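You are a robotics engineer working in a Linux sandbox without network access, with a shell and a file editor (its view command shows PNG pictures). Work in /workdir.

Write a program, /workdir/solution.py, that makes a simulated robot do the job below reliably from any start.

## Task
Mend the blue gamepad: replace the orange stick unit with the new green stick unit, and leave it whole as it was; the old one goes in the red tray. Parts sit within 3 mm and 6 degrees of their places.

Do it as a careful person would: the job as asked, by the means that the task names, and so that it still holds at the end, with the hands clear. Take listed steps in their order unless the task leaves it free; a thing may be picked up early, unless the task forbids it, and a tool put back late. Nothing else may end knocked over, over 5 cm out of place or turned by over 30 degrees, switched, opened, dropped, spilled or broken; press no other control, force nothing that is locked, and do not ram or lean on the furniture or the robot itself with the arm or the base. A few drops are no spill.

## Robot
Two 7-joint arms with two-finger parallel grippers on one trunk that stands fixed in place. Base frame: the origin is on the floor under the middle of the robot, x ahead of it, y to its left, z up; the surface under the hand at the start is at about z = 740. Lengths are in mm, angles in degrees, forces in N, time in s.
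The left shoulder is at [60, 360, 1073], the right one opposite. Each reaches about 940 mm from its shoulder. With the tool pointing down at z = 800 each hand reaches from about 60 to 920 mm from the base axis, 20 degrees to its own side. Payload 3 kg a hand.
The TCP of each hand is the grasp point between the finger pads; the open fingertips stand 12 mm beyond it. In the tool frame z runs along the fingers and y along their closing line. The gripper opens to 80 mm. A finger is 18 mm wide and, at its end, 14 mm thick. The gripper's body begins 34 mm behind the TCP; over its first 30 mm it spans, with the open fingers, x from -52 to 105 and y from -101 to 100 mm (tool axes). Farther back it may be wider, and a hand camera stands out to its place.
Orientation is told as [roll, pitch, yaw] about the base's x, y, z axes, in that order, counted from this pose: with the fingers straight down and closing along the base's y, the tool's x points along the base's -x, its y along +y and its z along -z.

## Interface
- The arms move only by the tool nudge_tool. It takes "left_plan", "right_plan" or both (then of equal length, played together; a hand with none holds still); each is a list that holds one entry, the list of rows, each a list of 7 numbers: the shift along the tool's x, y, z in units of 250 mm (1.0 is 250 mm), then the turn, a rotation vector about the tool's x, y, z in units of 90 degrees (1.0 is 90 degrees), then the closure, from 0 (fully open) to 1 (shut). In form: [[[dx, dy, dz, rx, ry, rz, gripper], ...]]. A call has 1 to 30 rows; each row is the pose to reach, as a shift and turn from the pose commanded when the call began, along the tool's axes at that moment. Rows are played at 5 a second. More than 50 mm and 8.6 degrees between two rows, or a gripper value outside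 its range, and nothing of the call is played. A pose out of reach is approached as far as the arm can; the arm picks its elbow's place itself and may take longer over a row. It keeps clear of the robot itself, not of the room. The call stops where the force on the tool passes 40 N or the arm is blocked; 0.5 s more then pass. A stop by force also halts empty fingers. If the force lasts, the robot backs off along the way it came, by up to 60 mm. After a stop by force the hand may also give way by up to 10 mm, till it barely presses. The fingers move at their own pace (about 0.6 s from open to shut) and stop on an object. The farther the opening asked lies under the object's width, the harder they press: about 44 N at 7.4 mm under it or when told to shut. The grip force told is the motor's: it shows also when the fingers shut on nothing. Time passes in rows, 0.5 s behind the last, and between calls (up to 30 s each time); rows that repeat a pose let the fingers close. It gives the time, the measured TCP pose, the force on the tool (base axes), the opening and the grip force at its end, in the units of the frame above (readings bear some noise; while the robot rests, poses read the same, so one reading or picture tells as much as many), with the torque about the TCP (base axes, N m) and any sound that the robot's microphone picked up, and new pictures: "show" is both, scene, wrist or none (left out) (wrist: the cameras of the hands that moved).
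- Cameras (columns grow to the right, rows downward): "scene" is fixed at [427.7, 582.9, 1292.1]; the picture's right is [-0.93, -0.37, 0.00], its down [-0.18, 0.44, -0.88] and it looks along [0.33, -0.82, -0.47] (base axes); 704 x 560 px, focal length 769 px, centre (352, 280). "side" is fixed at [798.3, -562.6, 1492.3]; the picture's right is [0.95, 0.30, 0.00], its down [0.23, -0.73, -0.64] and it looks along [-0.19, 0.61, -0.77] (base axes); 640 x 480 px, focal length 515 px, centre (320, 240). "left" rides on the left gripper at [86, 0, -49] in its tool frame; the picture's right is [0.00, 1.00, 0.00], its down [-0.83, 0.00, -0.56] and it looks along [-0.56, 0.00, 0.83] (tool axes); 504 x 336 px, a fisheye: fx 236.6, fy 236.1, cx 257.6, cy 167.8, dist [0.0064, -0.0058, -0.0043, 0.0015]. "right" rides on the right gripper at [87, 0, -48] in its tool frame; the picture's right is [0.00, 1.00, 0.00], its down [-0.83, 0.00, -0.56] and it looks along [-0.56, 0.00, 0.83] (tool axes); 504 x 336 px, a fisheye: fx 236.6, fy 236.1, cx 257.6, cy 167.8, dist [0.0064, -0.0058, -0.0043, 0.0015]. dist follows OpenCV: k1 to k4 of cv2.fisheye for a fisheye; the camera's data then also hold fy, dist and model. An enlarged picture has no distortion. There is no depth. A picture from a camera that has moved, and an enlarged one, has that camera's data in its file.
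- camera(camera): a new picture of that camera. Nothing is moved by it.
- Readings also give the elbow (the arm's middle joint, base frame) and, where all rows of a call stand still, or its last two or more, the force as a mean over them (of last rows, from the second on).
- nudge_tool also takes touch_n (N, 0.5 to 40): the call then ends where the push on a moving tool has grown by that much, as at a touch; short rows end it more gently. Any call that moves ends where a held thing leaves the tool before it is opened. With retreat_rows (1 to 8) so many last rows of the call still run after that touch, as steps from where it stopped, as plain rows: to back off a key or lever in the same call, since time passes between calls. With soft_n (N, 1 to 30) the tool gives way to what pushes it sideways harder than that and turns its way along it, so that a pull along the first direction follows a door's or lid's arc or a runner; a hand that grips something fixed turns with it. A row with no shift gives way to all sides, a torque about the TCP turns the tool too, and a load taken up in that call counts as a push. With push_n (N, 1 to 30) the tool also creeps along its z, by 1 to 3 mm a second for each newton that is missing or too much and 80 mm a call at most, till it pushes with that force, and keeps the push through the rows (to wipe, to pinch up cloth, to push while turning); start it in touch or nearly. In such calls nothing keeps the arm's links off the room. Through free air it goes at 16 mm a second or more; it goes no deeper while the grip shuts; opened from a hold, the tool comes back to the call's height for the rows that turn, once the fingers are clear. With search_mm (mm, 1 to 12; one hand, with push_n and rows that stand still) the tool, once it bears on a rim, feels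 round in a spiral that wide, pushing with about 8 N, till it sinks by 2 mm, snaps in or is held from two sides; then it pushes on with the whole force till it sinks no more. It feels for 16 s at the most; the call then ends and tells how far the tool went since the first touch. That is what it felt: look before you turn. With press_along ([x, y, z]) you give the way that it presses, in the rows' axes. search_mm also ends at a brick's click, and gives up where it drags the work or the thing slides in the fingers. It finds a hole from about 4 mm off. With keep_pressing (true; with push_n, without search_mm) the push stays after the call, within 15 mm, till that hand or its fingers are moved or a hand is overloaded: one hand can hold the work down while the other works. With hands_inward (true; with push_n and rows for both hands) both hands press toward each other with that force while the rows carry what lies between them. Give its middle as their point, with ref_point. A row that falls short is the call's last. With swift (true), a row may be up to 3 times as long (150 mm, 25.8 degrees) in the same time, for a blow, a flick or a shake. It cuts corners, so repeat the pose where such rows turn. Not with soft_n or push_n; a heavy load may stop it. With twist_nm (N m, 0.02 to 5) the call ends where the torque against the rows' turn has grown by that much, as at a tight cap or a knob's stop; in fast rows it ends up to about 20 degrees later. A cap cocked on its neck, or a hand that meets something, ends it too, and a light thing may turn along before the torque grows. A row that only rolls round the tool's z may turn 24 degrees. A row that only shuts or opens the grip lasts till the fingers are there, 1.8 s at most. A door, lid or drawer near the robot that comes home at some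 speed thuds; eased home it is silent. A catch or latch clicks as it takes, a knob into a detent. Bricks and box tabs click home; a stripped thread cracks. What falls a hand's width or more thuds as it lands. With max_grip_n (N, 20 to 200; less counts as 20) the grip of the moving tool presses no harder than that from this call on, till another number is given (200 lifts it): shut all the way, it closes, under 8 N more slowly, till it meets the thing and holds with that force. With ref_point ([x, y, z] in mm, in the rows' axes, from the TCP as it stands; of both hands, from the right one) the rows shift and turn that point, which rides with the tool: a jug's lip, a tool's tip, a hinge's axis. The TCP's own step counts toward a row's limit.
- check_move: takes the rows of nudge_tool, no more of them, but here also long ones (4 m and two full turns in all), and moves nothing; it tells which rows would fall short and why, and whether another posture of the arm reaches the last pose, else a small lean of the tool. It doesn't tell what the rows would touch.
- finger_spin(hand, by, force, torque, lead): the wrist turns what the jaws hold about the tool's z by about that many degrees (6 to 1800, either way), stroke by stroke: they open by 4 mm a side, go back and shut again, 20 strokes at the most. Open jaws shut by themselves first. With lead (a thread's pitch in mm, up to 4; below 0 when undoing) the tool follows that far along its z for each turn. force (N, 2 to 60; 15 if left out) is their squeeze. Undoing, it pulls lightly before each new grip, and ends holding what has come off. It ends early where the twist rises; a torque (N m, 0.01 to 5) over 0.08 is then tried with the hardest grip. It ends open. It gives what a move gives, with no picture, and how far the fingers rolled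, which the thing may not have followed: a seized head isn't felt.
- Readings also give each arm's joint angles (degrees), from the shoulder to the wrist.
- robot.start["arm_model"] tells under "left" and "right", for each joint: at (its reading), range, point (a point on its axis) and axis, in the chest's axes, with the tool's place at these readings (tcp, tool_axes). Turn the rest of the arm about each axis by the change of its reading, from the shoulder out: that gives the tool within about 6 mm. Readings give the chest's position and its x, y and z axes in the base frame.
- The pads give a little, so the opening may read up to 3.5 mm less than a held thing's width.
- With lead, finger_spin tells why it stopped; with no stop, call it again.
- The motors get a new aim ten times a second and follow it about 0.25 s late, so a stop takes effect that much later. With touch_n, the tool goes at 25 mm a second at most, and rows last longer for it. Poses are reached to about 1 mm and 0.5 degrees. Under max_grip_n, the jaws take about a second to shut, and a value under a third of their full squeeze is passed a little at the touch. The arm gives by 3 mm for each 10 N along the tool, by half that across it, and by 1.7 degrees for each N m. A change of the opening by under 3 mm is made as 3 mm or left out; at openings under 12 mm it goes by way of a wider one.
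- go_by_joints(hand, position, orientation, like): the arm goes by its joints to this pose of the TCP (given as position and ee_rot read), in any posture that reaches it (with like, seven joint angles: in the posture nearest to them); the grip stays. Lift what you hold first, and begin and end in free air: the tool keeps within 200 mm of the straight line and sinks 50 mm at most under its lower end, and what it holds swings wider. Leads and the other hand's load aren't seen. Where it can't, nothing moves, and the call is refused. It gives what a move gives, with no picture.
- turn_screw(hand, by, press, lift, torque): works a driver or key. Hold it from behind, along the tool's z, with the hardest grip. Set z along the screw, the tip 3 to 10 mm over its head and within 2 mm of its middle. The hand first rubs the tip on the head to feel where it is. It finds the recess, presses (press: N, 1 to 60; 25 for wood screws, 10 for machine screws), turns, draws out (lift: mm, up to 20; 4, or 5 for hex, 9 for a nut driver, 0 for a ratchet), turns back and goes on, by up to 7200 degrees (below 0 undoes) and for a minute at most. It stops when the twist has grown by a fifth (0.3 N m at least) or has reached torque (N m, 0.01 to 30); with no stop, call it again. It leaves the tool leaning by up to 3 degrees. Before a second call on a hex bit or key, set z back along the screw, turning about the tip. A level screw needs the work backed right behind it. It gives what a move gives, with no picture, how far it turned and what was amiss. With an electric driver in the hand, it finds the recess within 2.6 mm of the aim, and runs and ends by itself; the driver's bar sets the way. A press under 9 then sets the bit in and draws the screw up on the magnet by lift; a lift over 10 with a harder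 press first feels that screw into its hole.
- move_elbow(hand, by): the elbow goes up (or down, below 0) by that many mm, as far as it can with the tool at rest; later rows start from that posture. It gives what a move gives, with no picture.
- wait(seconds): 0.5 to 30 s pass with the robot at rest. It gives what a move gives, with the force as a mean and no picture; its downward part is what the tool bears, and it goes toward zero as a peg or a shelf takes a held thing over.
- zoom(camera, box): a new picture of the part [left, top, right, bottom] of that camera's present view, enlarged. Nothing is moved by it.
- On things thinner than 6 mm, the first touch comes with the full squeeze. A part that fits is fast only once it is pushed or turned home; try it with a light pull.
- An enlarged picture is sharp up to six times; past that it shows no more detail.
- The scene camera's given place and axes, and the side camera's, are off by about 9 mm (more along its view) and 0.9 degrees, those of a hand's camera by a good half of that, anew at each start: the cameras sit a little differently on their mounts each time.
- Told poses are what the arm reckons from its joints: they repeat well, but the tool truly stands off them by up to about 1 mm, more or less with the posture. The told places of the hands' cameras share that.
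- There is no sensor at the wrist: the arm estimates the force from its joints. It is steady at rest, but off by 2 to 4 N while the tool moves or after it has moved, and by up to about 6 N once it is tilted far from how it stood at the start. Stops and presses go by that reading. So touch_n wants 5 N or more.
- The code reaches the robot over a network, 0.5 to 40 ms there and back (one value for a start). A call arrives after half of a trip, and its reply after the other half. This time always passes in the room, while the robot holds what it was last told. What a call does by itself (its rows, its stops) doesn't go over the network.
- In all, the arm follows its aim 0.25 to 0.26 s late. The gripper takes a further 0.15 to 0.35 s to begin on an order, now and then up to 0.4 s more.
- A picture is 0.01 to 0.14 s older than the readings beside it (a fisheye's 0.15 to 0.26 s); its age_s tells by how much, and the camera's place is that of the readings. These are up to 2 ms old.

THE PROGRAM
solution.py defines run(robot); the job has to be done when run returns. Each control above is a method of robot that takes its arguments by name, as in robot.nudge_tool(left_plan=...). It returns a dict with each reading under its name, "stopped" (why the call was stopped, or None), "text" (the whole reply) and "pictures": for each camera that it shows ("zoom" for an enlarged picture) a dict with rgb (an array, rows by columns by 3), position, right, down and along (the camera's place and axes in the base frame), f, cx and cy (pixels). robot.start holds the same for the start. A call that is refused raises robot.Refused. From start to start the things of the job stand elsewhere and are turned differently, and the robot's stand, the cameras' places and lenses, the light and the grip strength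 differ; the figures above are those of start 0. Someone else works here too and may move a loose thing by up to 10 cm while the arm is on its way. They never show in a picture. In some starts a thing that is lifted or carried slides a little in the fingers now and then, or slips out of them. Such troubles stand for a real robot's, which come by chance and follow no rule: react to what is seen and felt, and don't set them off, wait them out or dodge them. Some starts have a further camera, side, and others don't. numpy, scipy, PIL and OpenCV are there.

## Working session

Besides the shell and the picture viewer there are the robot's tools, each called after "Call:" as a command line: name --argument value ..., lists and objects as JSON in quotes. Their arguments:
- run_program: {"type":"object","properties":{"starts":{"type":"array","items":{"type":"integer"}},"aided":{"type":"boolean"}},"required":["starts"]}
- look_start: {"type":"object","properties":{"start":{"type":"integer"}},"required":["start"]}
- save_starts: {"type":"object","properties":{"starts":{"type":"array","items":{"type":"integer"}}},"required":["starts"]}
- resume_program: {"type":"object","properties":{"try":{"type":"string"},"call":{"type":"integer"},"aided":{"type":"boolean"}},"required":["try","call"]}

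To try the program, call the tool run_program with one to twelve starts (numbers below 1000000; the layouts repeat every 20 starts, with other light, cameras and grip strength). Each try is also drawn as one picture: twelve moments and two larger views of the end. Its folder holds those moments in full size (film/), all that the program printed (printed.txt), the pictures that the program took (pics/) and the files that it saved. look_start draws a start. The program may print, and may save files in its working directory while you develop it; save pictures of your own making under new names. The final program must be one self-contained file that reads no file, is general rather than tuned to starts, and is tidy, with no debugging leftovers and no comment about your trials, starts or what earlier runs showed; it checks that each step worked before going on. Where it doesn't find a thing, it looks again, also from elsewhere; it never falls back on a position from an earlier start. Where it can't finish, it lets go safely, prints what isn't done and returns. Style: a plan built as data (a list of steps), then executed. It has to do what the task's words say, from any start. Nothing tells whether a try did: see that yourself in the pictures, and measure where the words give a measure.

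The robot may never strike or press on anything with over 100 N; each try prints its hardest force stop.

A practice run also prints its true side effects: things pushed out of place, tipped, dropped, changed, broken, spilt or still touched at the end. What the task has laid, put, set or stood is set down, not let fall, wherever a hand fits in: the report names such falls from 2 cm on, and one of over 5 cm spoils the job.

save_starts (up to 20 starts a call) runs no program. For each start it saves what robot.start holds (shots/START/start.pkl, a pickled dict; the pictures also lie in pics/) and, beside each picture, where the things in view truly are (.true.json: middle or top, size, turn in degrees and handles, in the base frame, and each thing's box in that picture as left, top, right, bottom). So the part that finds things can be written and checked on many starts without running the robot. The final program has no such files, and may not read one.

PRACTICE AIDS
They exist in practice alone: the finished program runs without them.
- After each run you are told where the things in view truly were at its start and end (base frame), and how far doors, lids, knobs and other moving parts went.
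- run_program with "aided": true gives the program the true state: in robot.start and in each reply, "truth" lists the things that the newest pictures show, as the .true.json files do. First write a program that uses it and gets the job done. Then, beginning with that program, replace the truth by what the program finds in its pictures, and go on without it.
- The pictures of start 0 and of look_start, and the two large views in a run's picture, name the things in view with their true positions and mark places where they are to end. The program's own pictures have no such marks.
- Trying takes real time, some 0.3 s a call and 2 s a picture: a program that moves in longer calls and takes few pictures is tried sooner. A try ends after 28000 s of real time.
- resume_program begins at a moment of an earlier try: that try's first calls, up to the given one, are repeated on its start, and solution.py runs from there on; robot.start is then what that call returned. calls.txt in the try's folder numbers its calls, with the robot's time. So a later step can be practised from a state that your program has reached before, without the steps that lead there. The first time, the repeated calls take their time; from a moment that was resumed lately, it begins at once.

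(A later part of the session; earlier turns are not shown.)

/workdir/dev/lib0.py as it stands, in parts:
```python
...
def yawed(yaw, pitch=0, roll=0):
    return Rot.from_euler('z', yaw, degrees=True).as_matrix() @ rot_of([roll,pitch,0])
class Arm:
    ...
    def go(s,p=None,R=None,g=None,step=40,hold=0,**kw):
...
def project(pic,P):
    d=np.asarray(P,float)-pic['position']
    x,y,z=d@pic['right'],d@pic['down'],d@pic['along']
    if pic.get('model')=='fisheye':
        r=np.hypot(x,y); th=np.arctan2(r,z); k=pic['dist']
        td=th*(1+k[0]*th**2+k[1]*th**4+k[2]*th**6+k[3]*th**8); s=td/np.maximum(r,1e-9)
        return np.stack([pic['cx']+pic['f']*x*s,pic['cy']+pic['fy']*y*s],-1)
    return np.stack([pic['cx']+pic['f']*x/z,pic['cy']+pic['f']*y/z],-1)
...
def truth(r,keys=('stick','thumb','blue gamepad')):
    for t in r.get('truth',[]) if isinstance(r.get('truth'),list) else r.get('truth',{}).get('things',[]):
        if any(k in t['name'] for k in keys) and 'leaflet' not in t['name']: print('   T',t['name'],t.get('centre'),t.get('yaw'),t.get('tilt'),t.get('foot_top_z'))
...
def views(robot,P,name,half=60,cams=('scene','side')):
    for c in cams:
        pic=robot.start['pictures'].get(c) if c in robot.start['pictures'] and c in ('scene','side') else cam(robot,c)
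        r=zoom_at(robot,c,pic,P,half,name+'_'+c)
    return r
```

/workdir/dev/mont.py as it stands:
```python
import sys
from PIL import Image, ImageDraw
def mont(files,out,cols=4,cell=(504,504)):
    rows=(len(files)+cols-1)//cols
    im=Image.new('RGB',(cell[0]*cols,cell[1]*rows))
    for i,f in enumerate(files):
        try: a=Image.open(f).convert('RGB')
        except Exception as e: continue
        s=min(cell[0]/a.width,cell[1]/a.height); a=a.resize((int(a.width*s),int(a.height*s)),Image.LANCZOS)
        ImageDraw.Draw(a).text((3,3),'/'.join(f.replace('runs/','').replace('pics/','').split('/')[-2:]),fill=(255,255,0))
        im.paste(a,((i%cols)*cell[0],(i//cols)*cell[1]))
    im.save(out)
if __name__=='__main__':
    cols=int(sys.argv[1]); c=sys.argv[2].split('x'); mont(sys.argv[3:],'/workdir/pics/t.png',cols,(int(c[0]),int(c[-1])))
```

View /workdir/pics/t.png

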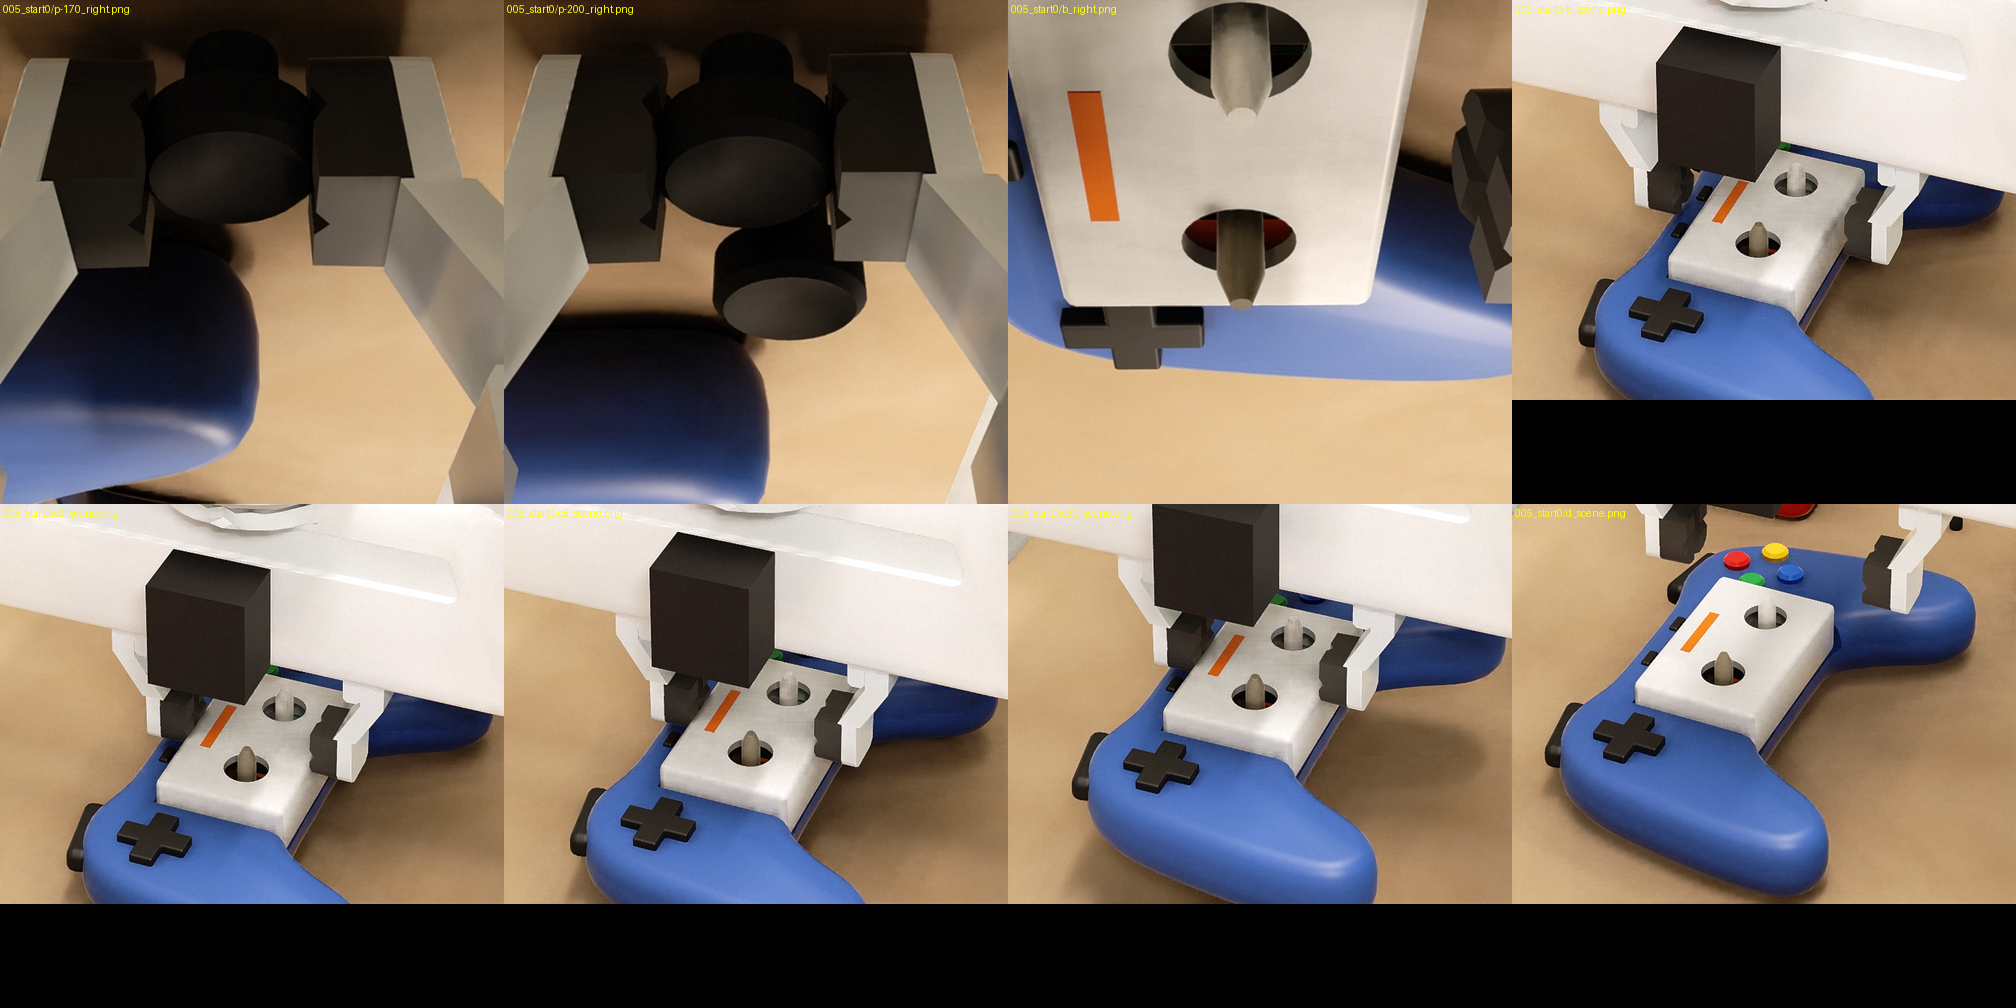

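```bash
cd /workdir; sed -n 15,32p runs/005_start0/calls.txt; cat >> dev/lib0.py <<'E'
def lean(az,tilt,spin):
    """tool leaning toward azimuth az by tilt; spin 0: camera on the outer (low) side, 180: camera up"""
    return Rot.from_euler('z',az,degrees=True).as_matrix()@Rot.from_euler('y',tilt,degrees=True).as_matrix()@yawed(180+spin)
def check(arm,poses):
    rows=[]
    for p,R in poses:
        d=arm.R.T@(np.array(p,float)-arm.p); rv=Rot.from_matrix(arm.R.T@R).as_rotvec(degrees=True)
        rows.append([float(v) for v in [*(d/250),*(rv/90),arm.g]])
    return arm.robot.check_move(**{arm.side+'_plan':[rows]})
E
cat dev/lib0.py > solution.py; cat >> solution.py <<'E'
def run(robot):
    L=Arm(robot,'left'); Rr=Arm(robot,'right')
    Rr.go([679,-50,786.5],R=yawed(90))
    L.go([600,250,950],g=1)
    first=True
    for az,tilt,spin in [(90,30,0),(90,35,0),(110,30,0),(135,30,0),(90,60,180),(110,60,180),(135,60,180),(160,60,180),(135,50,180),(135,30,90),(135,30,-90),(160,30,0)]:
        R=lean(az,tilt,spin)
        poses=[([660,250,900],R)]+[([660,y,782],R) for y in range(150,-11,-10)]
        r=check(L,poses)
        if first: print(r); first=False
        print(az,tilt,spin,r['text'])
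E
```

```text
15 20.3 s nudge_tool
16 21.4 s nudge_tool
17 22.9 s nudge_tool
18 24.1 s nudge_tool
19 25.4 s nudge_tool
20 25.4 s camera
21 25.4 s zoom
22 27.2 s nudge_tool
23 28.1 s nudge_tool
24 29.6 s nudge_tool
25 29.6 s zoom
26 30.0 s camera
27 30.0 s zoom
28 31.4 s nudge_tool
29 31.4 s zoom
30 31.8 s camera
31 31.8 s zoom
32 34.3 s nudge_tool
```

Call:
resume_program --try "runs/005_start0" --call 27 --aided true

```text
start 0: the program ran to its end; ended at 33 s after 14 calls; force stops 0; side effects: none; picture: runs/006_start0/film.png
truly, at the start (base frame, mm): green stick unit middle [787.0, 112.0, 763.0], turned 38.0 degrees; black thumb grip middle [676.0, -32.0, 787.0], turned -90.0 degrees; black thumb grip middle [676.0, -67.0, 787.0], turned -90.0 degrees; stick cover middle [679.0, -50.0, 771.0], turned -90.0 degrees; mend tray top [760.0, -245.0, 750.0], turned -90.0 degrees; red tray middle [760.0, -245.0, 757.0], turned -90.0 degrees; blue gamepad middle [672.0, -50.0, 760.0], turned -90.0 degrees; brown work board middle [700.0, -50.0, 762.0], turned -90.0 degrees; blue jack plug middle [788.0, -476.0, 746.0], turned -90.0 degrees; yellow jack plug middle [816.0, -494.0, 746.0], turned -90.0 degrees; blue gamepad leaflet middle [947.0, -74.0, 873.0], turned -90.0 degrees; blue patch lead middle [653.0, -578.0, 742.0]; yellow patch lead middle [678.0, -578.0, 742.0]; white patch lead middle [704.0, -578.0, 742.0]; white jack plug middle [844.0, -512.0, 746.0], turned -90.0 degrees; red patch lead middle [731.0, -578.0, 742.0]
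truly, at the end (base frame, mm): green stick unit middle [787.0, 112.0, 763.0], turned 38.0 degrees; green stick unit middle [676.0, -68.0, 772.0], turned -90.0 degrees; black thumb grip middle [620.0, -200.0, 754.0], turned -90.0 degrees; black thumb grip middle [614.0, -170.0, 754.0], turned -90.0 degrees; stick cover middle [679.0, -50.0, 771.0], turned -90.0 degrees; orange stick unit middle [676.0, -32.0, 772.0], turned -90.0 degrees; mend tray top [760.0, -245.0, 750.0], turned -90.0 degrees; blue gamepad middle [672.0, -50.0, 760.0], turned -90.0 degrees; brown work board middle [700.0, -50.0, 762.0], turned -90.0 degrees; red tray middle [760.0, -245.0, 757.0], turned -90.0 degrees; blue gamepad leaflet middle [947.0, -74.0, 873.0], turned -90.0 degrees; yellow cloth middle [649.0, 501.0, 763.0], its own corners [[648.0, 508.0, 741.0], [619.0, 407.0, 741.0], [632.0, 477.0, 800.0], [670.0, 619.0, 741.0]], 22% lying open; blue jack plug middle [788.0, -476.0, 746.0], turned -90.0 degrees
, 'centre': [620.0, -200.0, 754.0], 'size': [21.0, 21.0, 16.0], 'yaw': -90.0, 'tilt': 0, 'foot_top_z': [746.0, 762.0]}, {'name': 'black thumb grip', 'centre': [614.0, -170.0, 754.0], 'size': [21.0, 21.0, 16.0], 'yaw': -90.0, 'tilt': 0, 'foot_top_z': [746.0, 762.0]}, {'name': 'stick cover', 'centre': [679.0, -50.0, 771.0], 'size': [70.0, 44.0, 19.0], 'yaw': -90.0, 'tilt': 0, 'foot_top_z': [761.0, 780.0]}, {'name': 'orange stick unit', 'centre': [676.0, -32.0, 772.0], 'size': [22.0, 18.0, 31.0], 'yaw': -90.0, 'tilt': 0, 'foot_top_z': [757.0, 788.0]}, {'name': 'mend tray', 'top': [760.0, -245.0, 750.0], 'size': [94.0, 74.0], 'yaw': -90.0}, {'name': 'blue gamepad', 'centre': [672.0, -50.0, 760.0], 'size': [162.0, 107.0, 29.0], 'yaw': -90.0, 'tilt': 0, 'foot_top_z': [746.0, 775.0]},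 {'name': 'brown work board', 'centre': [700.0, -50.0, 762.0], 'size': [560.0, 260.0, 43.0], 'yaw': -90.0, 'tilt': 0, 'foot_top_z': [740.0, 783.0]}, {'name': 'red tray', 'centre': [760.0, -245.0, 757.0], 'size': [100.0, 80.0, 22.0], 'yaw': -90.0, 'tilt': 0, 'foot_top_z': [746.0, 768.0]}, {'name': 'blue gamepad leaflet', 'centre': [947.0, -74.0, 873.0], 'size': [420.0, 193.0, 265.0], 'yaw': -90.0, 'tilt': 0, 'foot_top_z': [740.0, 1005.0]}, {'name': 'yellow cloth', 'centre': [649.0, 501.0, 763.0], 'corners': [[594.0, 434.0, 770.0], [707.0, 463.0, 767.0], [711.0, 607.0, 746.0], [646.0, 632.0, 745.0]], 'top_z': 802.0, 'own_corners': [[648.0, 508.0, 741.0], [619.0, 407.0, 741.0], [632.0, 477.0, 800.0], [670.0, 619.0, 741.0]], 'lies_open': 0.22}, {'name': 'blue jack plug', 'centre': [788.0, -476.0, 746.0], 'size': [12.0, 12.0, 50.0], 'yaw': -90.0, 'tilt': 90, 'foot_top_z': [740.0, 752.0]}], 'pictures': {}}
90 30 0 every row is in reach
90 35 0 every row is in reach
110 30 0 every row is in reach
135 30 0 every row is in reach
90 60 180 every row is in reach
110 60 180 every row is in reach
135 60 180 every row is in reach
160 60 180 left hand would fall short: row 2, 3, 4, 5, 6, 7, 8, 9, 10, 11, 12, 13, 14 (row 2: joint 5 at its end (1 is at the shoulder); short by 59.0 mm and 0.0 degrees; another posture of the arm reaches the last pose)
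135 50 180 every row is in reach
135 30 90 every row is in reach
135 30 -90 every row is in reach
160 30 0 left hand would fall short: row 16, 17, 18 (row 16: the arm would meet the other arm; short by 11.0 mm and 0.0 degrees; no clear posture reaches the last pose from here; it does with the tool turned by [-12.0, 4.0, -7.0] degrees about the base axes)
```

```bash
cd /workdir; cat dev/lib0.py > solution.py; cat >> solution.py <<'E'
def run(robot):
    L=Arm(robot,'left'); Rr=Arm(robot,'right')
    Rr.go([679,-50,860],R=yawed(90))
    L.go([600,250,950],g=1)
    R=lean(90,30,0)
    tip=np.array([664,-50+47,776.0])
    p=tip-12*R[:,2]
    L.go(p+[0,30,40],R=R)
    L.go(p+[0,0,6],step=15)
    L.go(p-[0,0,8],step=2,touch_n=5)
    views(robot,[676,-30,780],'a',cams=('scene','side','left'))
    r=L.go(hold=4,push_n=20,keep_pressing=True,press_along=[float(v) for v in R.T@[0,0,-1]])
    print(r['text'])
    Rr.go([679,-50,786.5],step=20)
    Rr.go(g=1,hold=4,max_grip_n=45)
    views(robot,[676,-30,830],'b',cams=('scene','side'),half=160)
    for dz in (1,2,3,4,5,6,8,10,14,30):
        r=Rr.go([679,-50,786.5+dz],step=2,hold=2)
        print('    left',r['left_position'],r['left_ft_force'])
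        truth(views(robot,[676,-50,790],f'c{dz}',cams=('side',)),keys=('cover','gamepad'))
E
```

```text
(no output)
```

Call:
resume_program --try "runs/005_start0" --call 27 --aided true

```text
start 0: the program ran to its end; ended at 69 s after 48 calls; force stops 2, the hardest at 45 N; side effects: mend pad is still touched; picture: runs/007_start0/film.png
truly, at the start (base frame, mm): green stick unit middle [787.0, 112.0, 763.0], turned 38.0 degrees; black thumb grip middle [676.0, -32.0, 787.0], turned -90.0 degrees; black thumb grip middle [676.0, -67.0, 787.0], turned -90.0 degrees; stick cover middle [679.0, -50.0, 771.0], turned -90.0 degrees; mend tray top [760.0, -245.0, 750.0], turned -90.0 degrees; red tray middle [760.0, -245.0, 757.0], turned -90.0 degrees; blue gamepad middle [672.0, -50.0, 760.0], turned -90.0 degrees; brown work board middle [700.0, -50.0, 762.0], turned -90.0 degrees; blue jack plug middle [788.0, -476.0, 746.0], turned -90.0 degrees; yellow jack plug middle [816.0, -494.0, 746.0], turned -90.0 degrees; blue gamepad leaflet middle [947.0, -74.0, 873.0], turned -90.0 degrees; blue patch lead middle [653.0, -578.0, 742.0]; yellow patch lead middle [678.0, -578.0, 742.0]; white patch lead middle [704.0, -578.0, 742.0]; white jack plug middle [844.0, -512.0, 746.0], turned -90.0 degrees; red patch lead middle [731.0, -578.0, 742.0]
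truly, at the end (base frame, mm): green stick unit middle [787.0, 112.0, 763.0], turned 38.0 degrees; green stick unit middle [676.0, -67.0, 772.0], turned -90.0 degrees; black thumb grip middle [620.0, -200.0, 754.0], turned -90.0 degrees; black thumb grip middle [614.0, -170.0, 754.0], turned -90.0 degrees; stick cover middle [679.0, -49.0, 770.0], turned -90.0 degrees; orange stick unit middle [676.0, -32.0, 772.0], turned -90.0 degrees; mend tray top [760.0, -245.0, 750.0], turned -90.0 degrees; blue gamepad middle [672.0, -49.0, 760.0], turned -90.0 degrees; brown work board middle [700.0, -50.0, 762.0], turned -90.0 degrees; red tray middle [760.0, -245.0, 757.0], turned -90.0 degrees; blue gamepad leaflet middle [947.0, -74.0, 873.0], turned -90.0 degrees
-49.0, 760.0] -90.0 0 [746.0, 775.0]
right -> [679.  -50.  791.5] at [684.1 -55.7 802.1] [-1.5, -9.2, 91.1] F [2.5, -11.6, 16.7] open 0.0 0.1 stopped None t 60.7
      ["right joints allow a turn about the tool's z of: [100.0, -170.0]", 'stops so far: 2, the hardest at 45 N']
    left [666.4, 5.7, 786.7] [-3.0, 3.3, 0.5]
   T stick cover [679.0, -49.0, 770.0] -90.0 0 [761.0, 780.0]
   T blue gamepad [672.0, -49.0, 760.0] -90.0 0 [746.0, 775.0]
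right -> [679.  -50.  792.5] at [684.  -55.7 802.2] [-1.5, -9.1, 91.1] F [2.7, -11.5, 15.3] open 0.0 0.0 stopped None t 62.2
      ["right joints allow a turn about the tool's z of: [100.0, -170.0]", 'stops so far: 2, the hardest at 45 N']
    left [666.4, 5.8, 786.7] [-3.2, 3.2, 0.6]
   T stick cover [679.0, -49.0, 770.0] -90.0 0 [761.0, 780.0]
   T blue gamepad [672.0, -49.0, 760.0] -90.0 0 [746.0, 775.0]
right -> [679.  -50.  794.5] at [683.8 -55.9 802.3] [-1.4, -8.9, 91.0] F [3.4, -11.2, 13.5] open 0.0 0.1 stopped None t 63.5
      ["right joints allow a turn about the tool's z of: [100.0, -170.0]", 'stops so far: 2, the hardest at 45 N']
    left [666.4, 5.8, 786.7] [-3.6, 3.4, 0.8]
   T stick cover [679.0, -49.0, 770.0] -90.0 0 [761.0, 780.0]
   T blue gamepad [672.0, -49.0, 760.0] -90.0 0 [746.0, 775.0]
right -> [679.  -50.  796.5] at [683.6 -56.4 802.5] [-1.3, -8.5, 90.8] F [4.8, -10.2, 10.0] open 0.0 0.1 stopped None t 65.0
      ["right joints allow a turn about the tool's z of: [100.0, -170.0]", 'stops so far: 2, the hardest at 45 N']
    left [666.3, 5.8, 786.7] [-4.3, 3.6, 0.9]
   T stick cover [679.0, -49.0, 770.0] -90.0 0 [761.0, 780.0]
   T blue gamepad [672.0, -49.0, 760.0] -90.0 0 [746.0, 775.0]
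right -> [679.  -50.  800.5] at [683.  -56.4 803.3] [-1.2, -7.9, 90.8] F [4.9, -9.1, 4.0] open 0.0 0.1 stopped None t 66.6
      ["right joints allow a turn about the tool's z of: [100.0, -170.0]", 'stops so far: 2, the hardest at 45 N']
    left [666.3, 6.5, 786.9] [-5.7, 5.8, 1.7]
   T stick cover [679.0, -49.0, 770.0] -90.0 0 [761.0, 780.0]
   T blue gamepad [672.0, -49.0, 760.0] -90.0 0 [746.0, 775.0]
right -> [679.  -50.  816.5] at [679.4 -51.5 816.8] [-1.5, -6.9, 91.3] F [-1.7, -0.4, 1.0] open 0.0 0.0 stopped None t 69.4
      ["right joints allow a turn about the tool's z of: [120.0, -170.0]", 'stops so far: 2, the hardest at 45 N']
    left [666.6, 6.1, 787.0] [-2.6, 2.9, 3.0]
   T stick cover [679.0, -49.0, 770.0] -90.0 0 [761.0, 780.0]
   T blue gamepad [672.0, -49.0, 760.0] -90.0 0 [746.0, 775.0]
```

```bash
cd /workdir; d=runs/007_start0; grep -v -e "^      \[\"[a-z]* joints allow[^,]*,[^,]*$" -e "green" $d/printed.txt | head -42 | cut -c1-400; python3 dev/mont.py 3 640x560 $d/a_*.png $d/b_*.png $d/c1_*.png
```

```text
right -> [679. -50. 860.] at [678.7 -50.5 859.9] [0.1, 0.1, 90.2] F [-2.0, -0.4, 0.8] open 59.9 0.0 stopped None t 30.9
left -> [600. 250. 950.] at [599.4 250.  950.5] [0.1, 0.2, -0.1] F [-0.2, 0.8, -1.9] open 0.0 33.9 stopped None t 33.8
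left -> [664.   33.  826.4] at [663.9  32.6 827.6] [-0.1, -30.0, -89.8] F [-2.8, -0.8, -0.9] open 0.0 33.9 stopped None t 36.7
left -> [664.    3.  792.4] at [664.2   2.8 792.9] [-0.1, -30.0, -90.0] F [-3.7, -0.4, -0.3] open 0.0 34.0 stopped None t 38.7
left -> [664.    3.  778.4] at [664.1   3.  787.1] [-0.1, -30.0, -89.9] F [-1.3, 0.4, -0.2] open 0.0 33.9 stopped stopped in row 7 (left hand): the force on the tool changed by as much as was asked; the commanded pose now lies on the row's line, as far along as the tool got t 40.6
      ["left joints allow a turn about the tool's z of: [160.0, -10.0]", "stopped in row 7 (left hand): the force on the tool changed by as much as was asked; the commanded pose now lies on the row's line, as far along as the tool got"]
left -> [664.1   3.  787.1] at [664.3   2.8 786.9] [0.1, -30.0, -90.1] F [-8.7, 3.1, 19.7] open 0.0 34.1 stopped None t 43.0
time_s: 43.0
left_position: [664.3, 2.8, 786.9]
left_ee_rot: [0.1, -30.0, -90.1]
left_ft_force: [-8.7, 3.1, 19.7]
left_mean force: [-7.82, 2.91, 16.91]
left_still pressing with: 20
left_ft_torque: [-0.05, -0.04, 0.1]
left_opening: 0.0
left_finger_force: 34.1
left_joint angles: [0.0, 52.1, 30.8, 98.8, 11.4, 23.8, -82.0]
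left_elbow: [353.1, 318.2, 1211.0]
right_position: [678.3, -50.3, 860.1]
right_ee_rot: [0.1, 0.1, 90.2]
right_ft_force: [-1.5, -0.8, 1.9]
right_mean force: [-1.44, -0.78, 1.9]
right_ft_torque: [-0.11, -0.01, -0.1]
right_opening: 59.9
right_finger_force: 0.0
right_joint angles: [10.7, 41.4, 18.9, 92.3, -16.5, 49.3, -54.2]
right_elbow: [318.1, -284.2, 1258.9]
left joints allow a turn about the tool's z of: [160.0, -30.0]
chest position: [-0.7, 0.3, 1073.0]
chest axes: [[1.0, 0.0, 0.0006], [0.0, 1.0, -0.0001], [-0.0006, 0.0001, 1.0]]
right -> [679.  -50.  786.5] at [682.8 -48.5 835.2] [-0.9, -3.2, 91.1] F [-1.5, -1.9, 1.5] open 59.9 0.0 stopped stopped in row 4 (right hand): the force on the tool passed its limit at 45 N (the readings are from after the stop) (hand on the other arm); the commanded pose is now the measured one t 44.9
      ["right joints allow a turn about the tool's z of: [60.0, -170.0]", 'stops so far: 1, the hardest at 45 N', 'stopped in row 4 (right hand): the force on the tool passed its limit at 45 N (the readings are from after the stop) (hand on the other arm); the commanded pose is now the measured one']
right -> [682.8 -48.5 835.2] at [682.3 -48.4 835.3] [-0.8, -2.8, 91.0] F [-2.6, -2.9, 2.6] open 0.0 34.2 stopped None t 47.0
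      ["right joints allow a turn about the tool's z of: [60.0, -170.0]", 'stops so far: 1, the hardest at 45 N']
right -> [679.  -50.  787.5] at [685.2 -52.1 812.1] [-1.3, -7.8, 91.5] F [-0.4, -0.8, 0.8] open 3.7 4.4 stopped stopped in row 22 (right hand): the force on the tool passed its limit at 40 N (the readings are from after the stop) (hand on the other arm); the commanded pose is now the measured one t 52.5
      ["right joints allow a turn about the tool's z of: [110.0, -170.0]", 'stops so far: 2, the hardest at 45 N', 'stopped in row 22 (right hand): the force on the tool passed its limit at 40 N (the readings are from after the stop) (hand on the other arm); the commanded pose is now the measured one']
    left [666.5, 5.4, 786.9] [-4.0, 0.9, 4.1]
   T stick cover [679.0, -50.0, 770.0] -90.0 0 [761.0, 780.0]
   T blue gamepad [672.0, -50.0, 760.0] -90.0 0 [746.0, 775.0]
right -> [679.  -50.  788.5] at [685.  -55.6 801.7] [-1.8, -9.7, 91.3] F [-0.5, -11.6, 22.4] open 0.0 0.1 stopped None t 56.3
      ["right joints allow a turn about the tool's z of: [100.0, -170.0]", 'stops so far: 2, the hardest at 45 N']
    left [666.5, 5.6, 786.7] [-1.4, 2.4, 0.4]
```

View /workdir/pics/t.png

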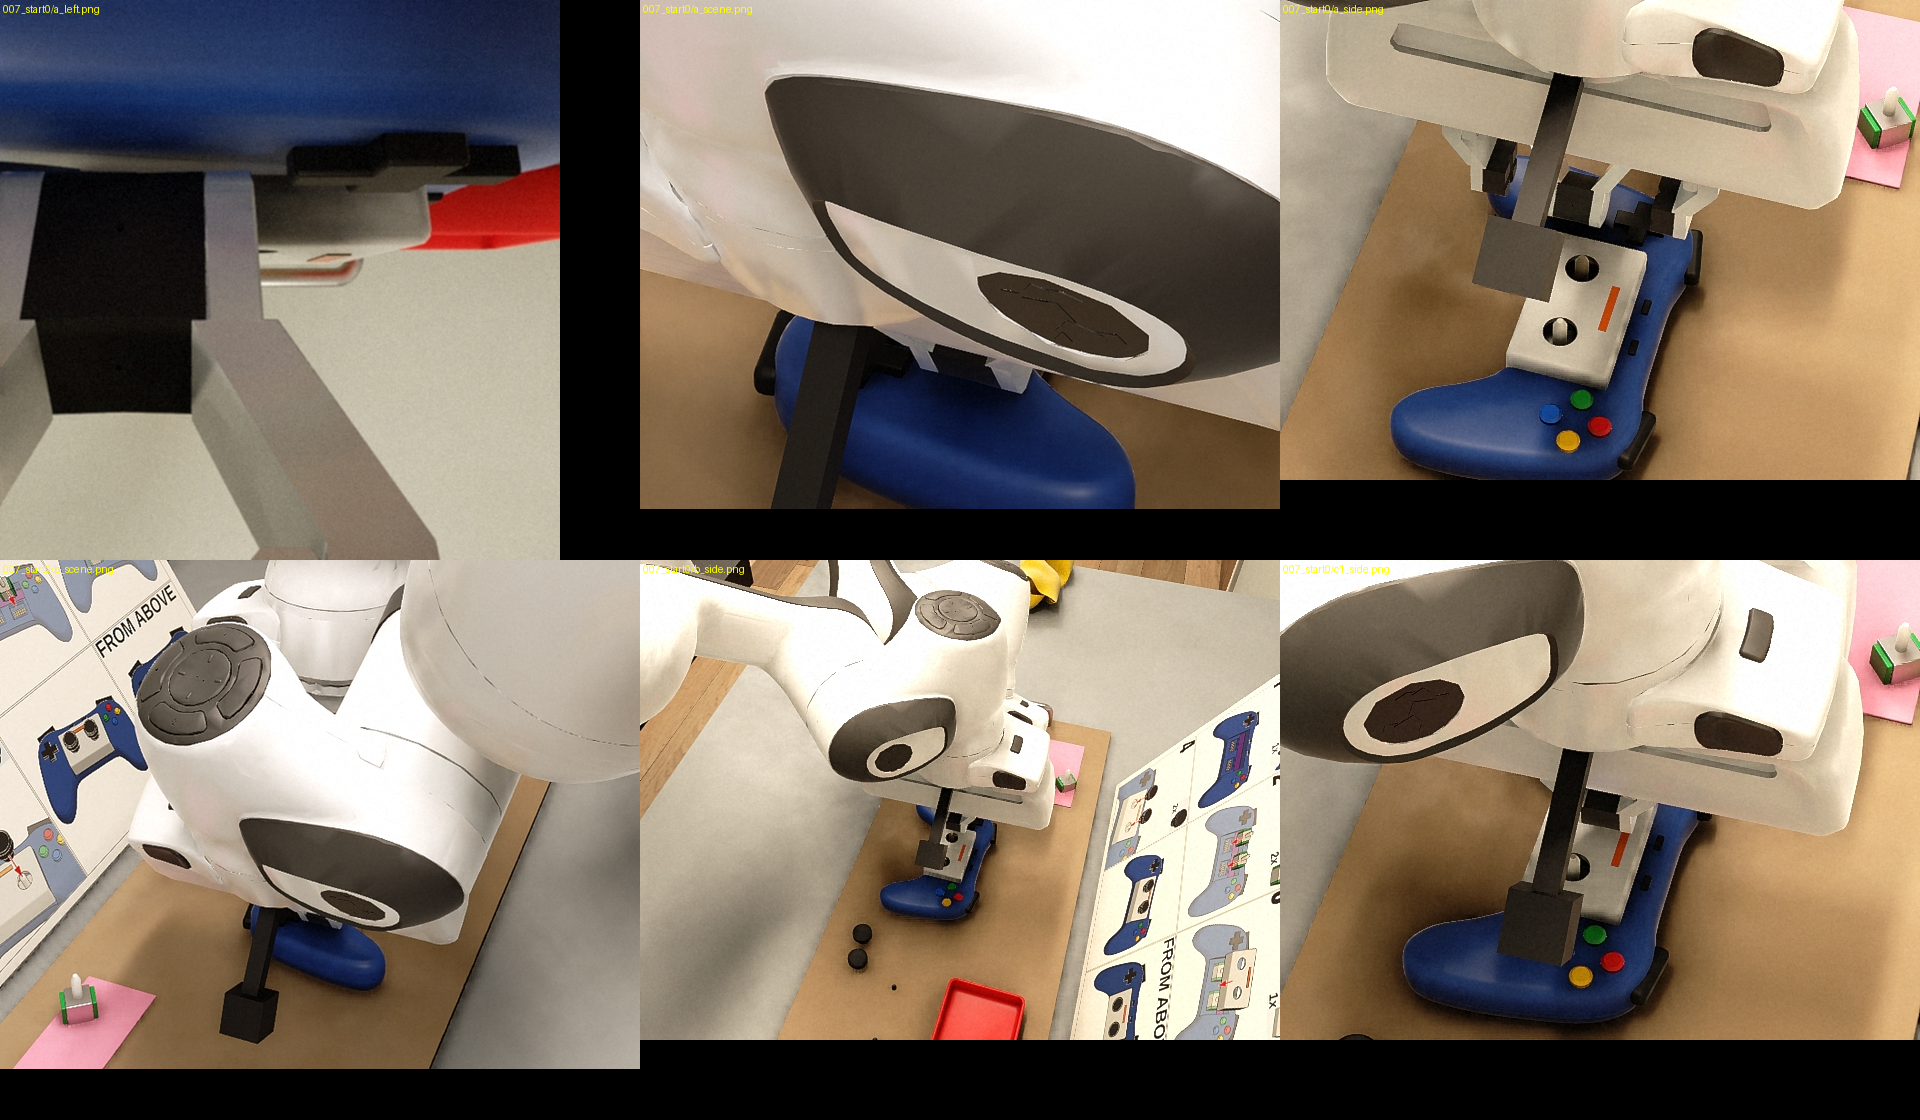

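```bash
cd /workdir; cat > dev/ortho.py <<'E'
import sys, pickle, numpy as np, cv2
sys.path.insert(0,'/workdir/dev')
from lib0 import project
def ortho(pic,cx,cy,z,hx,hy,res=8,grid=10):
    xs=cx+hx-np.arange(int(2*hx*res))/res; ys=cy+hy-np.arange(int(2*hy*res))/res
    X,Y=np.meshgrid(xs,ys,indexing='ij')
    uv=project(pic,np.stack([X,Y,np.full_like(X,z)],-1)).astype(np.float32)
    im=cv2.remap(np.asarray(pic['rgb']),uv[...,0]-.5,uv[...,1]-.5,cv2.INTER_CUBIC)
    if grid:
        for k in range(-int(hx//grid),int(hx//grid)+1):
            r=int((hx-k*grid)*res); cv2.line(im,(0,r),(im.shape[1],r),(255,255,0) if k==0 else (0,160,160),1); cv2.putText(im,str(k*grid),(0,r-2),0,.4,(255,255,255))
        for k in range(-int(hy//grid),int(hy//grid)+1):
            r=int((hy-k*grid)*res); cv2.line(im,(r,0),(r,im.shape[0]),(255,255,0) if k==0 else (0,160,160),1); cv2.putText(im,str(k*grid),(r+2,10),0,.4,(255,255,255))
    return im
E
python3 -c "
import sys; sys.path.insert(0,'dev')
from ortho import *
p=pickle.load(open('runs/002_start0/w0z.pkl','rb'))
q=pickle.load(open('runs/002_start0/w0.pkl','rb'))
a=ortho(p,679,-50,773,70,90,res=5.5); b=ortho(q,679,-50,762,70,90,res=5.5)
cv2.imwrite('pics/t.png',np.hstack([a,b])[...,::-1])
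"
```

```text
(no output)
```

View /workdir/pics/t.png

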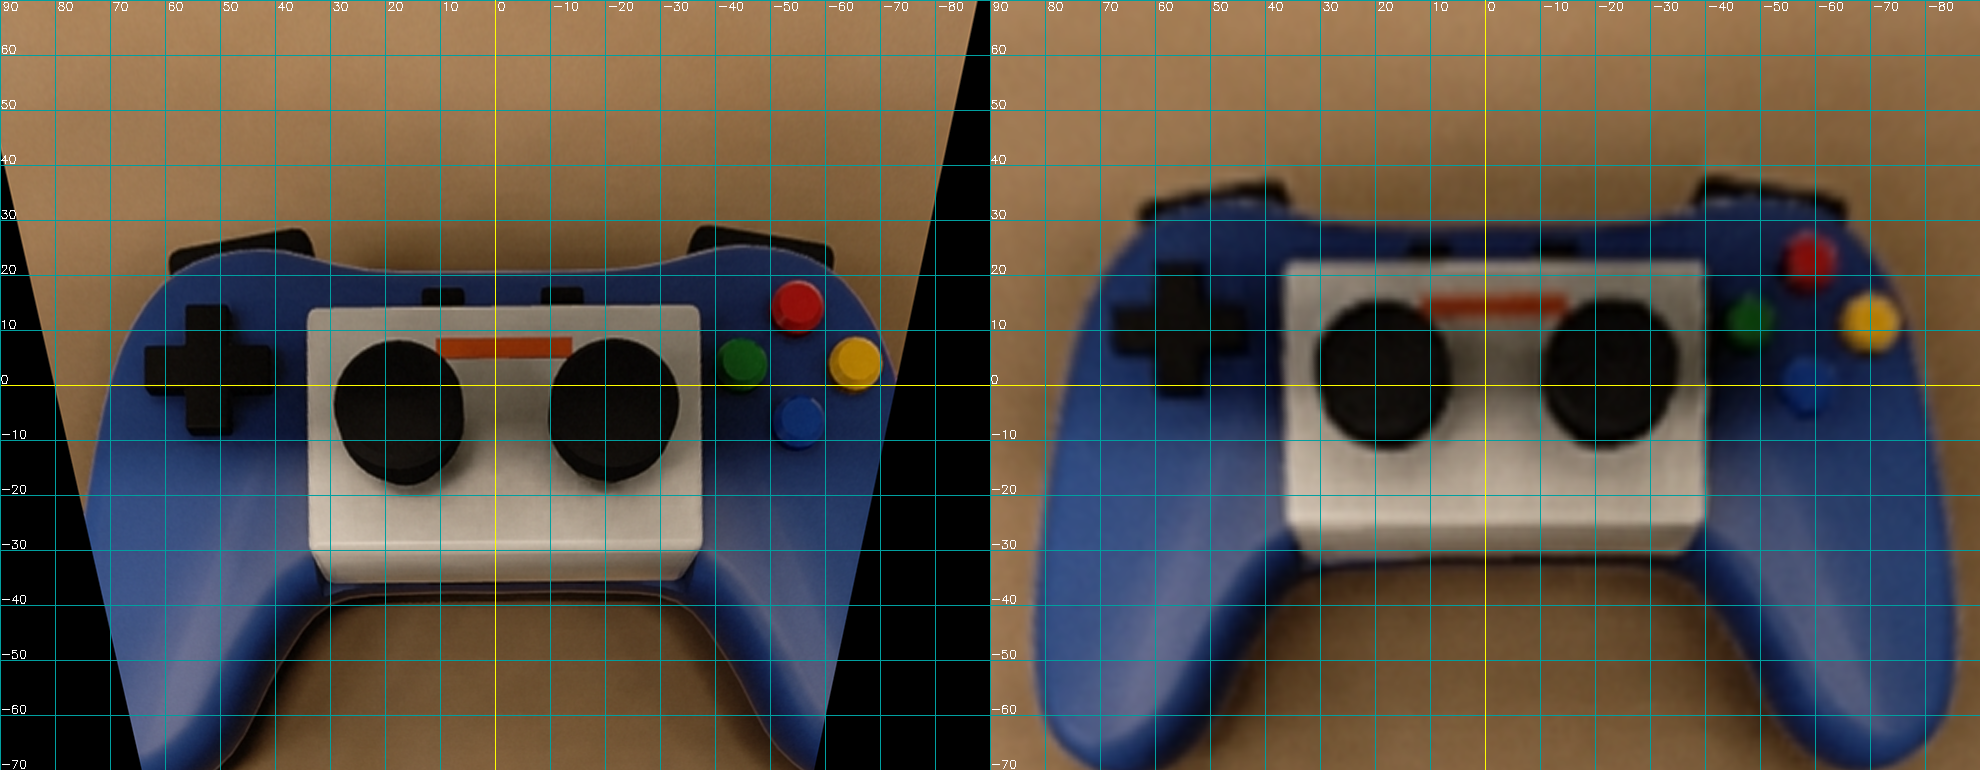

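```bash
cd /workdir; cat dev/lib0.py > solution.py; cat >> solution.py <<'E'
def run(robot):
    L=Arm(robot,'left'); Rr=Arm(robot,'right')
    RR=lean(-90,15,0)
    Rr.go([679,-60,860],R=RR)
    L.go([600,250,950],g=1)
    R=lean(90,60,180)
    edge=np.array([661,-50+49,772.0])
    p=edge-12*R[:,2]+9*R[:,0]
    L.go(p+[0,60,80],R=R)
    L.go(p+[0,0,6],step=15)
    L.go(p-[0,0,8],step=2,touch_n=5)
    views(robot,[676,-30,780],'a',cams=('scene','side','left'))
    r=L.go(hold=4,push_n=25,keep_pressing=True,press_along=[float(v) for v in R.T@[0,0,-1]])
    Rr.go([679,-53,788.5],step=20,touch_n=10)
    Rr.go(g=1,hold=4,max_grip_n=45)
    views(robot,[676,-30,830],'b',cams=('scene','side'),half=160)
    for dz in (1,2,3,4,5,6,8,10,14,30):
        r=Rr.go([679,-53,788.5+dz],step=2,hold=2)
        print('    left',r['left_position'],r['left_ft_force'])
        truth(views(robot,[676,-50,790],f'c{dz}',cams=('side',)),keys=('cover','gamepad'))
        if r['stopped']: break
E
```

```text
(no output)
```

Call:
resume_program --try "runs/005_start0" --call 27 --aided true

```text
start 0: the program ran to its end; ended at 64 s after 48 calls; force stops 0; side effects: mend pad is still touched; mend cover is still touched; picture: runs/008_start0/film.png
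truly, at the start (base frame, mm): green stick unit middle [787.0, 112.0, 763.0], turned 38.0 degrees; black thumb grip middle [676.0, -32.0, 787.0], turned -90.0 degrees; black thumb grip middle [676.0, -67.0, 787.0], turned -90.0 degrees; stick cover middle [679.0, -50.0, 771.0], turned -90.0 degrees; mend tray top [760.0, -245.0, 750.0], turned -90.0 degrees; red tray middle [760.0, -245.0, 757.0], turned -90.0 degrees; blue gamepad middle [672.0, -50.0, 760.0], turned -90.0 degrees; brown work board middle [700.0, -50.0, 762.0], turned -90.0 degrees; blue jack plug middle [788.0, -476.0, 746.0], turned -90.0 degrees; yellow jack plug middle [816.0, -494.0, 746.0], turned -90.0 degrees; blue gamepad leaflet middle [947.0, -74.0, 873.0], turned -90.0 degrees; blue patch lead middle [653.0, -578.0, 742.0]; yellow patch lead middle [678.0, -578.0, 742.0]; white patch lead middle [704.0, -578.0, 742.0]; white jack plug middle [844.0, -512.0, 746.0], turned -90.0 degrees; red patch lead middle [731.0, -578.0, 742.0]
truly, at the end (base frame, mm): green stick unit middle [787.0, 112.0, 763.0], turned 38.0 degrees; green stick unit middle [675.0, -68.0, 772.0], turned -90.0 degrees; black thumb grip middle [620.0, -200.0, 754.0], turned -90.0 degrees; black thumb grip middle [614.0, -170.0, 754.0], turned -90.0 degrees; stick cover middle [679.0, -50.0, 800.0], turned -90.0 degrees; orange stick unit middle [675.0, -33.0, 772.0], turned -90.0 degrees; mend tray top [760.0, -245.0, 750.0], turned -90.0 degrees; blue gamepad middle [671.0, -50.0, 760.0], turned -90.0 degrees; brown work board middle [700.0, -50.0, 762.0], turned -90.0 degrees; red tray middle [760.0, -245.0, 757.0], turned -90.0 degrees; blue gamepad leaflet middle [947.0, -74.0, 873.0], turned -90.0 degrees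; blue jack plug middle [788.0, -476.0, 746.0], turned -90.0 degrees
ne t 54.1
      ["right joints allow a turn about the tool's z of: [220.0, -170.0]"]
    left [663.3, 3.0, 785.4] [-3.4, -1.9, 26.1]
   T stick cover [678.0, -50.0, 774.0] -90.0 0 [764.0, 784.0]
   T blue gamepad [671.0, -50.0, 760.0] -90.0 0 [746.0, 775.0]
right -> [679.  -53.  793.5] at [678.5 -52.1 793.8] [0.0, -15.1, 90.0] F [1.3, -0.8, 0.3] open 43.0 44.5 stopped None t 55.5
      ["right joints allow a turn about the tool's z of: [220.0, -170.0]"]
    left [663.3, 3.0, 785.4] [-3.4, -1.8, 26.1]
   T stick cover [679.0, -50.0, 775.0] -90.0 0 [766.0, 785.0]
   T blue gamepad [671.0, -50.0, 760.0] -90.0 0 [746.0, 775.0]
right -> [679.  -53.  794.5] at [678.1 -52.1 794.6] [0.0, -15.1, 90.0] F [0.8, -0.5, 0.2] open 43.0 44.0 stopped None t 56.8
      ["right joints allow a turn about the tool's z of: [220.0, -170.0]"]
    left [663.3, 3.0, 785.4] [-3.4, -1.8, 26.0]
   T stick cover [678.0, -50.0, 776.0] -90.0 0 [767.0, 786.0]
   T blue gamepad [671.0, -50.0, 760.0] -90.0 0 [746.0, 775.0]
right -> [679.  -53.  796.5] at [678.3 -52.2 796.8] [-0.1, -15.1, 90.0] F [0.5, -0.2, -0.4] open 43.0 43.8 stopped None t 58.2
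      ["right joints allow a turn about the tool's z of: [220.0, -170.0]"]
    left [663.3, 3.0, 785.4] [-3.4, -1.9, 26.1]
   T stick cover [678.0, -50.0, 778.0] -90.0 0 [769.0, 788.0]
   T blue gamepad [671.0, -50.0, 760.0] -90.0 0 [746.0, 775.0]
right -> [679.  -53.  798.5] at [678.  -52.  799.2] [0.0, -15.1, 90.0] F [0.2, -0.5, -0.8] open 43.0 44.1 stopped None t 59.6
      ["right joints allow a turn about the tool's z of: [220.0, -170.0]"]
    left [663.3, 3.0, 785.4] [-3.3, -1.9, 26.1]
   T stick cover [678.0, -50.0, 780.0] -90.0 0 [771.0, 790.0]
   T blue gamepad [671.0, -50.0, 760.0] -90.0 0 [746.0, 775.0]
right -> [679.  -53.  802.5] at [678.5 -52.1 803.3] [0.0, -15.1, 90.0] F [0.3, -1.6, -1.0] open 43.0 44.2 stopped None t 61.2
      ["right joints allow a turn about the tool's z of: [210.0, -170.0]"]
    left [663.3, 3.0, 785.4] [-3.3, -1.9, 26.0]
   T stick cover [678.0, -50.0, 785.0] -90.0 0 [775.0, 794.0]
   T blue gamepad [671.0, -50.0, 760.0] -90.0 0 [746.0, 775.0]
right -> [679.  -53.  818.5] at [678.8 -51.8 819. ] [0.0, -15.1, 90.0] F [0.0, -1.6, 1.0] open 43.0 44.5 stopped None t 64.1
      ["right joints allow a turn about the tool's z of: [210.0, -170.0]"]
    left [663.3, 3.0, 785.4] [-3.3, -1.8, 26.1]
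   T stick cover [679.0, -50.0, 800.0] -90.0 0 [791.0, 810.0]
   T blue gamepad [671.0, -50.0, 760.0] -90.0 0 [746.0, 775.0]
```

```bash
cd /workdir; d=runs/008_start0; grep -v -e "^      \[\"[a-z]* joints allow[^,]*,[^,]*$" -e "green" $d/printed.txt | head -26 | cut -c1-200; python3 dev/mont.py 3 640x560 $d/a_left.png $d/a_scene.png $d/b_*.png $d/c1_*.png $d/c30_*; tail -1 $d/calls.txt
```

```text
right -> [679. -60. 860.] at [678.7 -59.7 860. ] [0.2, -15.1, 90.0] F [-1.5, 0.3, 0.0] open 59.9 0.1 stopped None t 31.2
left -> [600. 250. 950.] at [599.6 250.6 949.8] [0.1, 0.4, -0.1] F [-1.6, 0.5, -0.3] open 0.0 33.9 stopped None t 33.3
left -> [661.   64.9 865.8] at [661.   65.3 865.8] [0.4, 60.0, 90.5] F [-4.2, -1.1, 0.4] open 0.0 33.9 stopped None t 36.6
left -> [661.    4.9 791.8] at [660.7   4.2 792.1] [0.2, 60.0, 90.1] F [-2.4, -2.1, 0.8] open 0.0 34.3 stopped None t 38.5
left -> [661.    4.9 777.8] at [661.4   4.2 785.7] [0.2, 60.0, 90.2] F [-3.0, -1.3, 1.4] open 0.0 34.3 stopped stopped in row 7 (left hand): the force on the tool changed by as much as was asked; the 
      ["left joints allow a turn about the tool's z of: [320.0, -70.0]", "stopped in row 7 (left hand): the force on the tool changed by as much as was asked; the commanded pose now lies on the row's 
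left -> [661.4   4.2 785.7] at [663.3   3.  785.4] [-0.5, 60.7, 89.6] F [-3.4, -1.7, 25.3] open 0.0 34.4 stopped None t 42.8
right -> [679.  -53.  788.5] at [677.7 -51.9 788.4] [0.1, -15.1, 90.0] F [-0.1, -0.6, 1.0] open 59.9 0.0 stopped None t 46.2
right -> [679.  -53.  788.5] at [678.  -52.2 789. ] [0.0, -15.1, 90.0] F [1.0, -2.0, 4.4] open 43.0 44.2 stopped None t 48.1
      ["right joints allow a turn about the tool's z of: [220.0, -170.0]", 'heard: pop']
right -> [679.  -53.  789.5] at [678.3 -52.9 789.2] [0.0, -15.1, 90.0] F [1.0, -0.9, 0.7] open 43.0 43.6 stopped None t 49.9
    left [663.3, 3.0, 785.4] [-3.2, -1.9, 26.4]
   T stick cover [678.0, -51.0, 771.0] -90.0 0 [761.0, 780.0]
   T blue gamepad [671.0, -50.0, 760.0] -90.0 0 [746.0, 775.0]
right -> [679.  -53.  790.5] at [678.8 -52.5 790.6] [0.0, -15.1, 90.0] F [-0.1, -1.6, 0.7] open 43.0 44.1 stopped None t 51.3
    left [663.3, 3.0, 785.4] [-3.4, -1.8, 26.1]
   T stick cover [679.0, -50.0, 772.0] -90.0 0 [762.0, 782.0]
   T blue gamepad [671.0, -50.0, 760.0] -90.0 0 [746.0, 775.0]
right -> [679.  -53.  791.5] at [678.  -52.4 792. ] [0.0, -15.1, 90.0] F [0.6, -1.7, 0.4] open 43.0 43.9 stopped None t 52.7
    left [663.3, 3.0, 785.4] [-3.4, -1.9, 26.1]
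   T stick cover [678.0, -50.0, 773.0] -90.0 0 [764.0, 783.0]
   T blue gamepad [671.0, -50.0, 760.0] -90.0 0 [746.0, 775.0]
right -> [679.  -53.  792.5] at [678.1 -52.3 792.5] [0.0, -15.1, 90.0] F [1.5, -0.8, 0.7] open 43.0 44.6 stopped None t 54.1
    left [663.3, 3.0, 785.4] [-3.4, -1.9, 26.1]
   T stick cover [678.0, -50.0, 774.0] -90.0 0 [764.0, 784.0]
   T blue gamepad [671.0, -50.0, 760.0] -90.0 0 [746.0, 775.0]
75 64.1 s zoom
```

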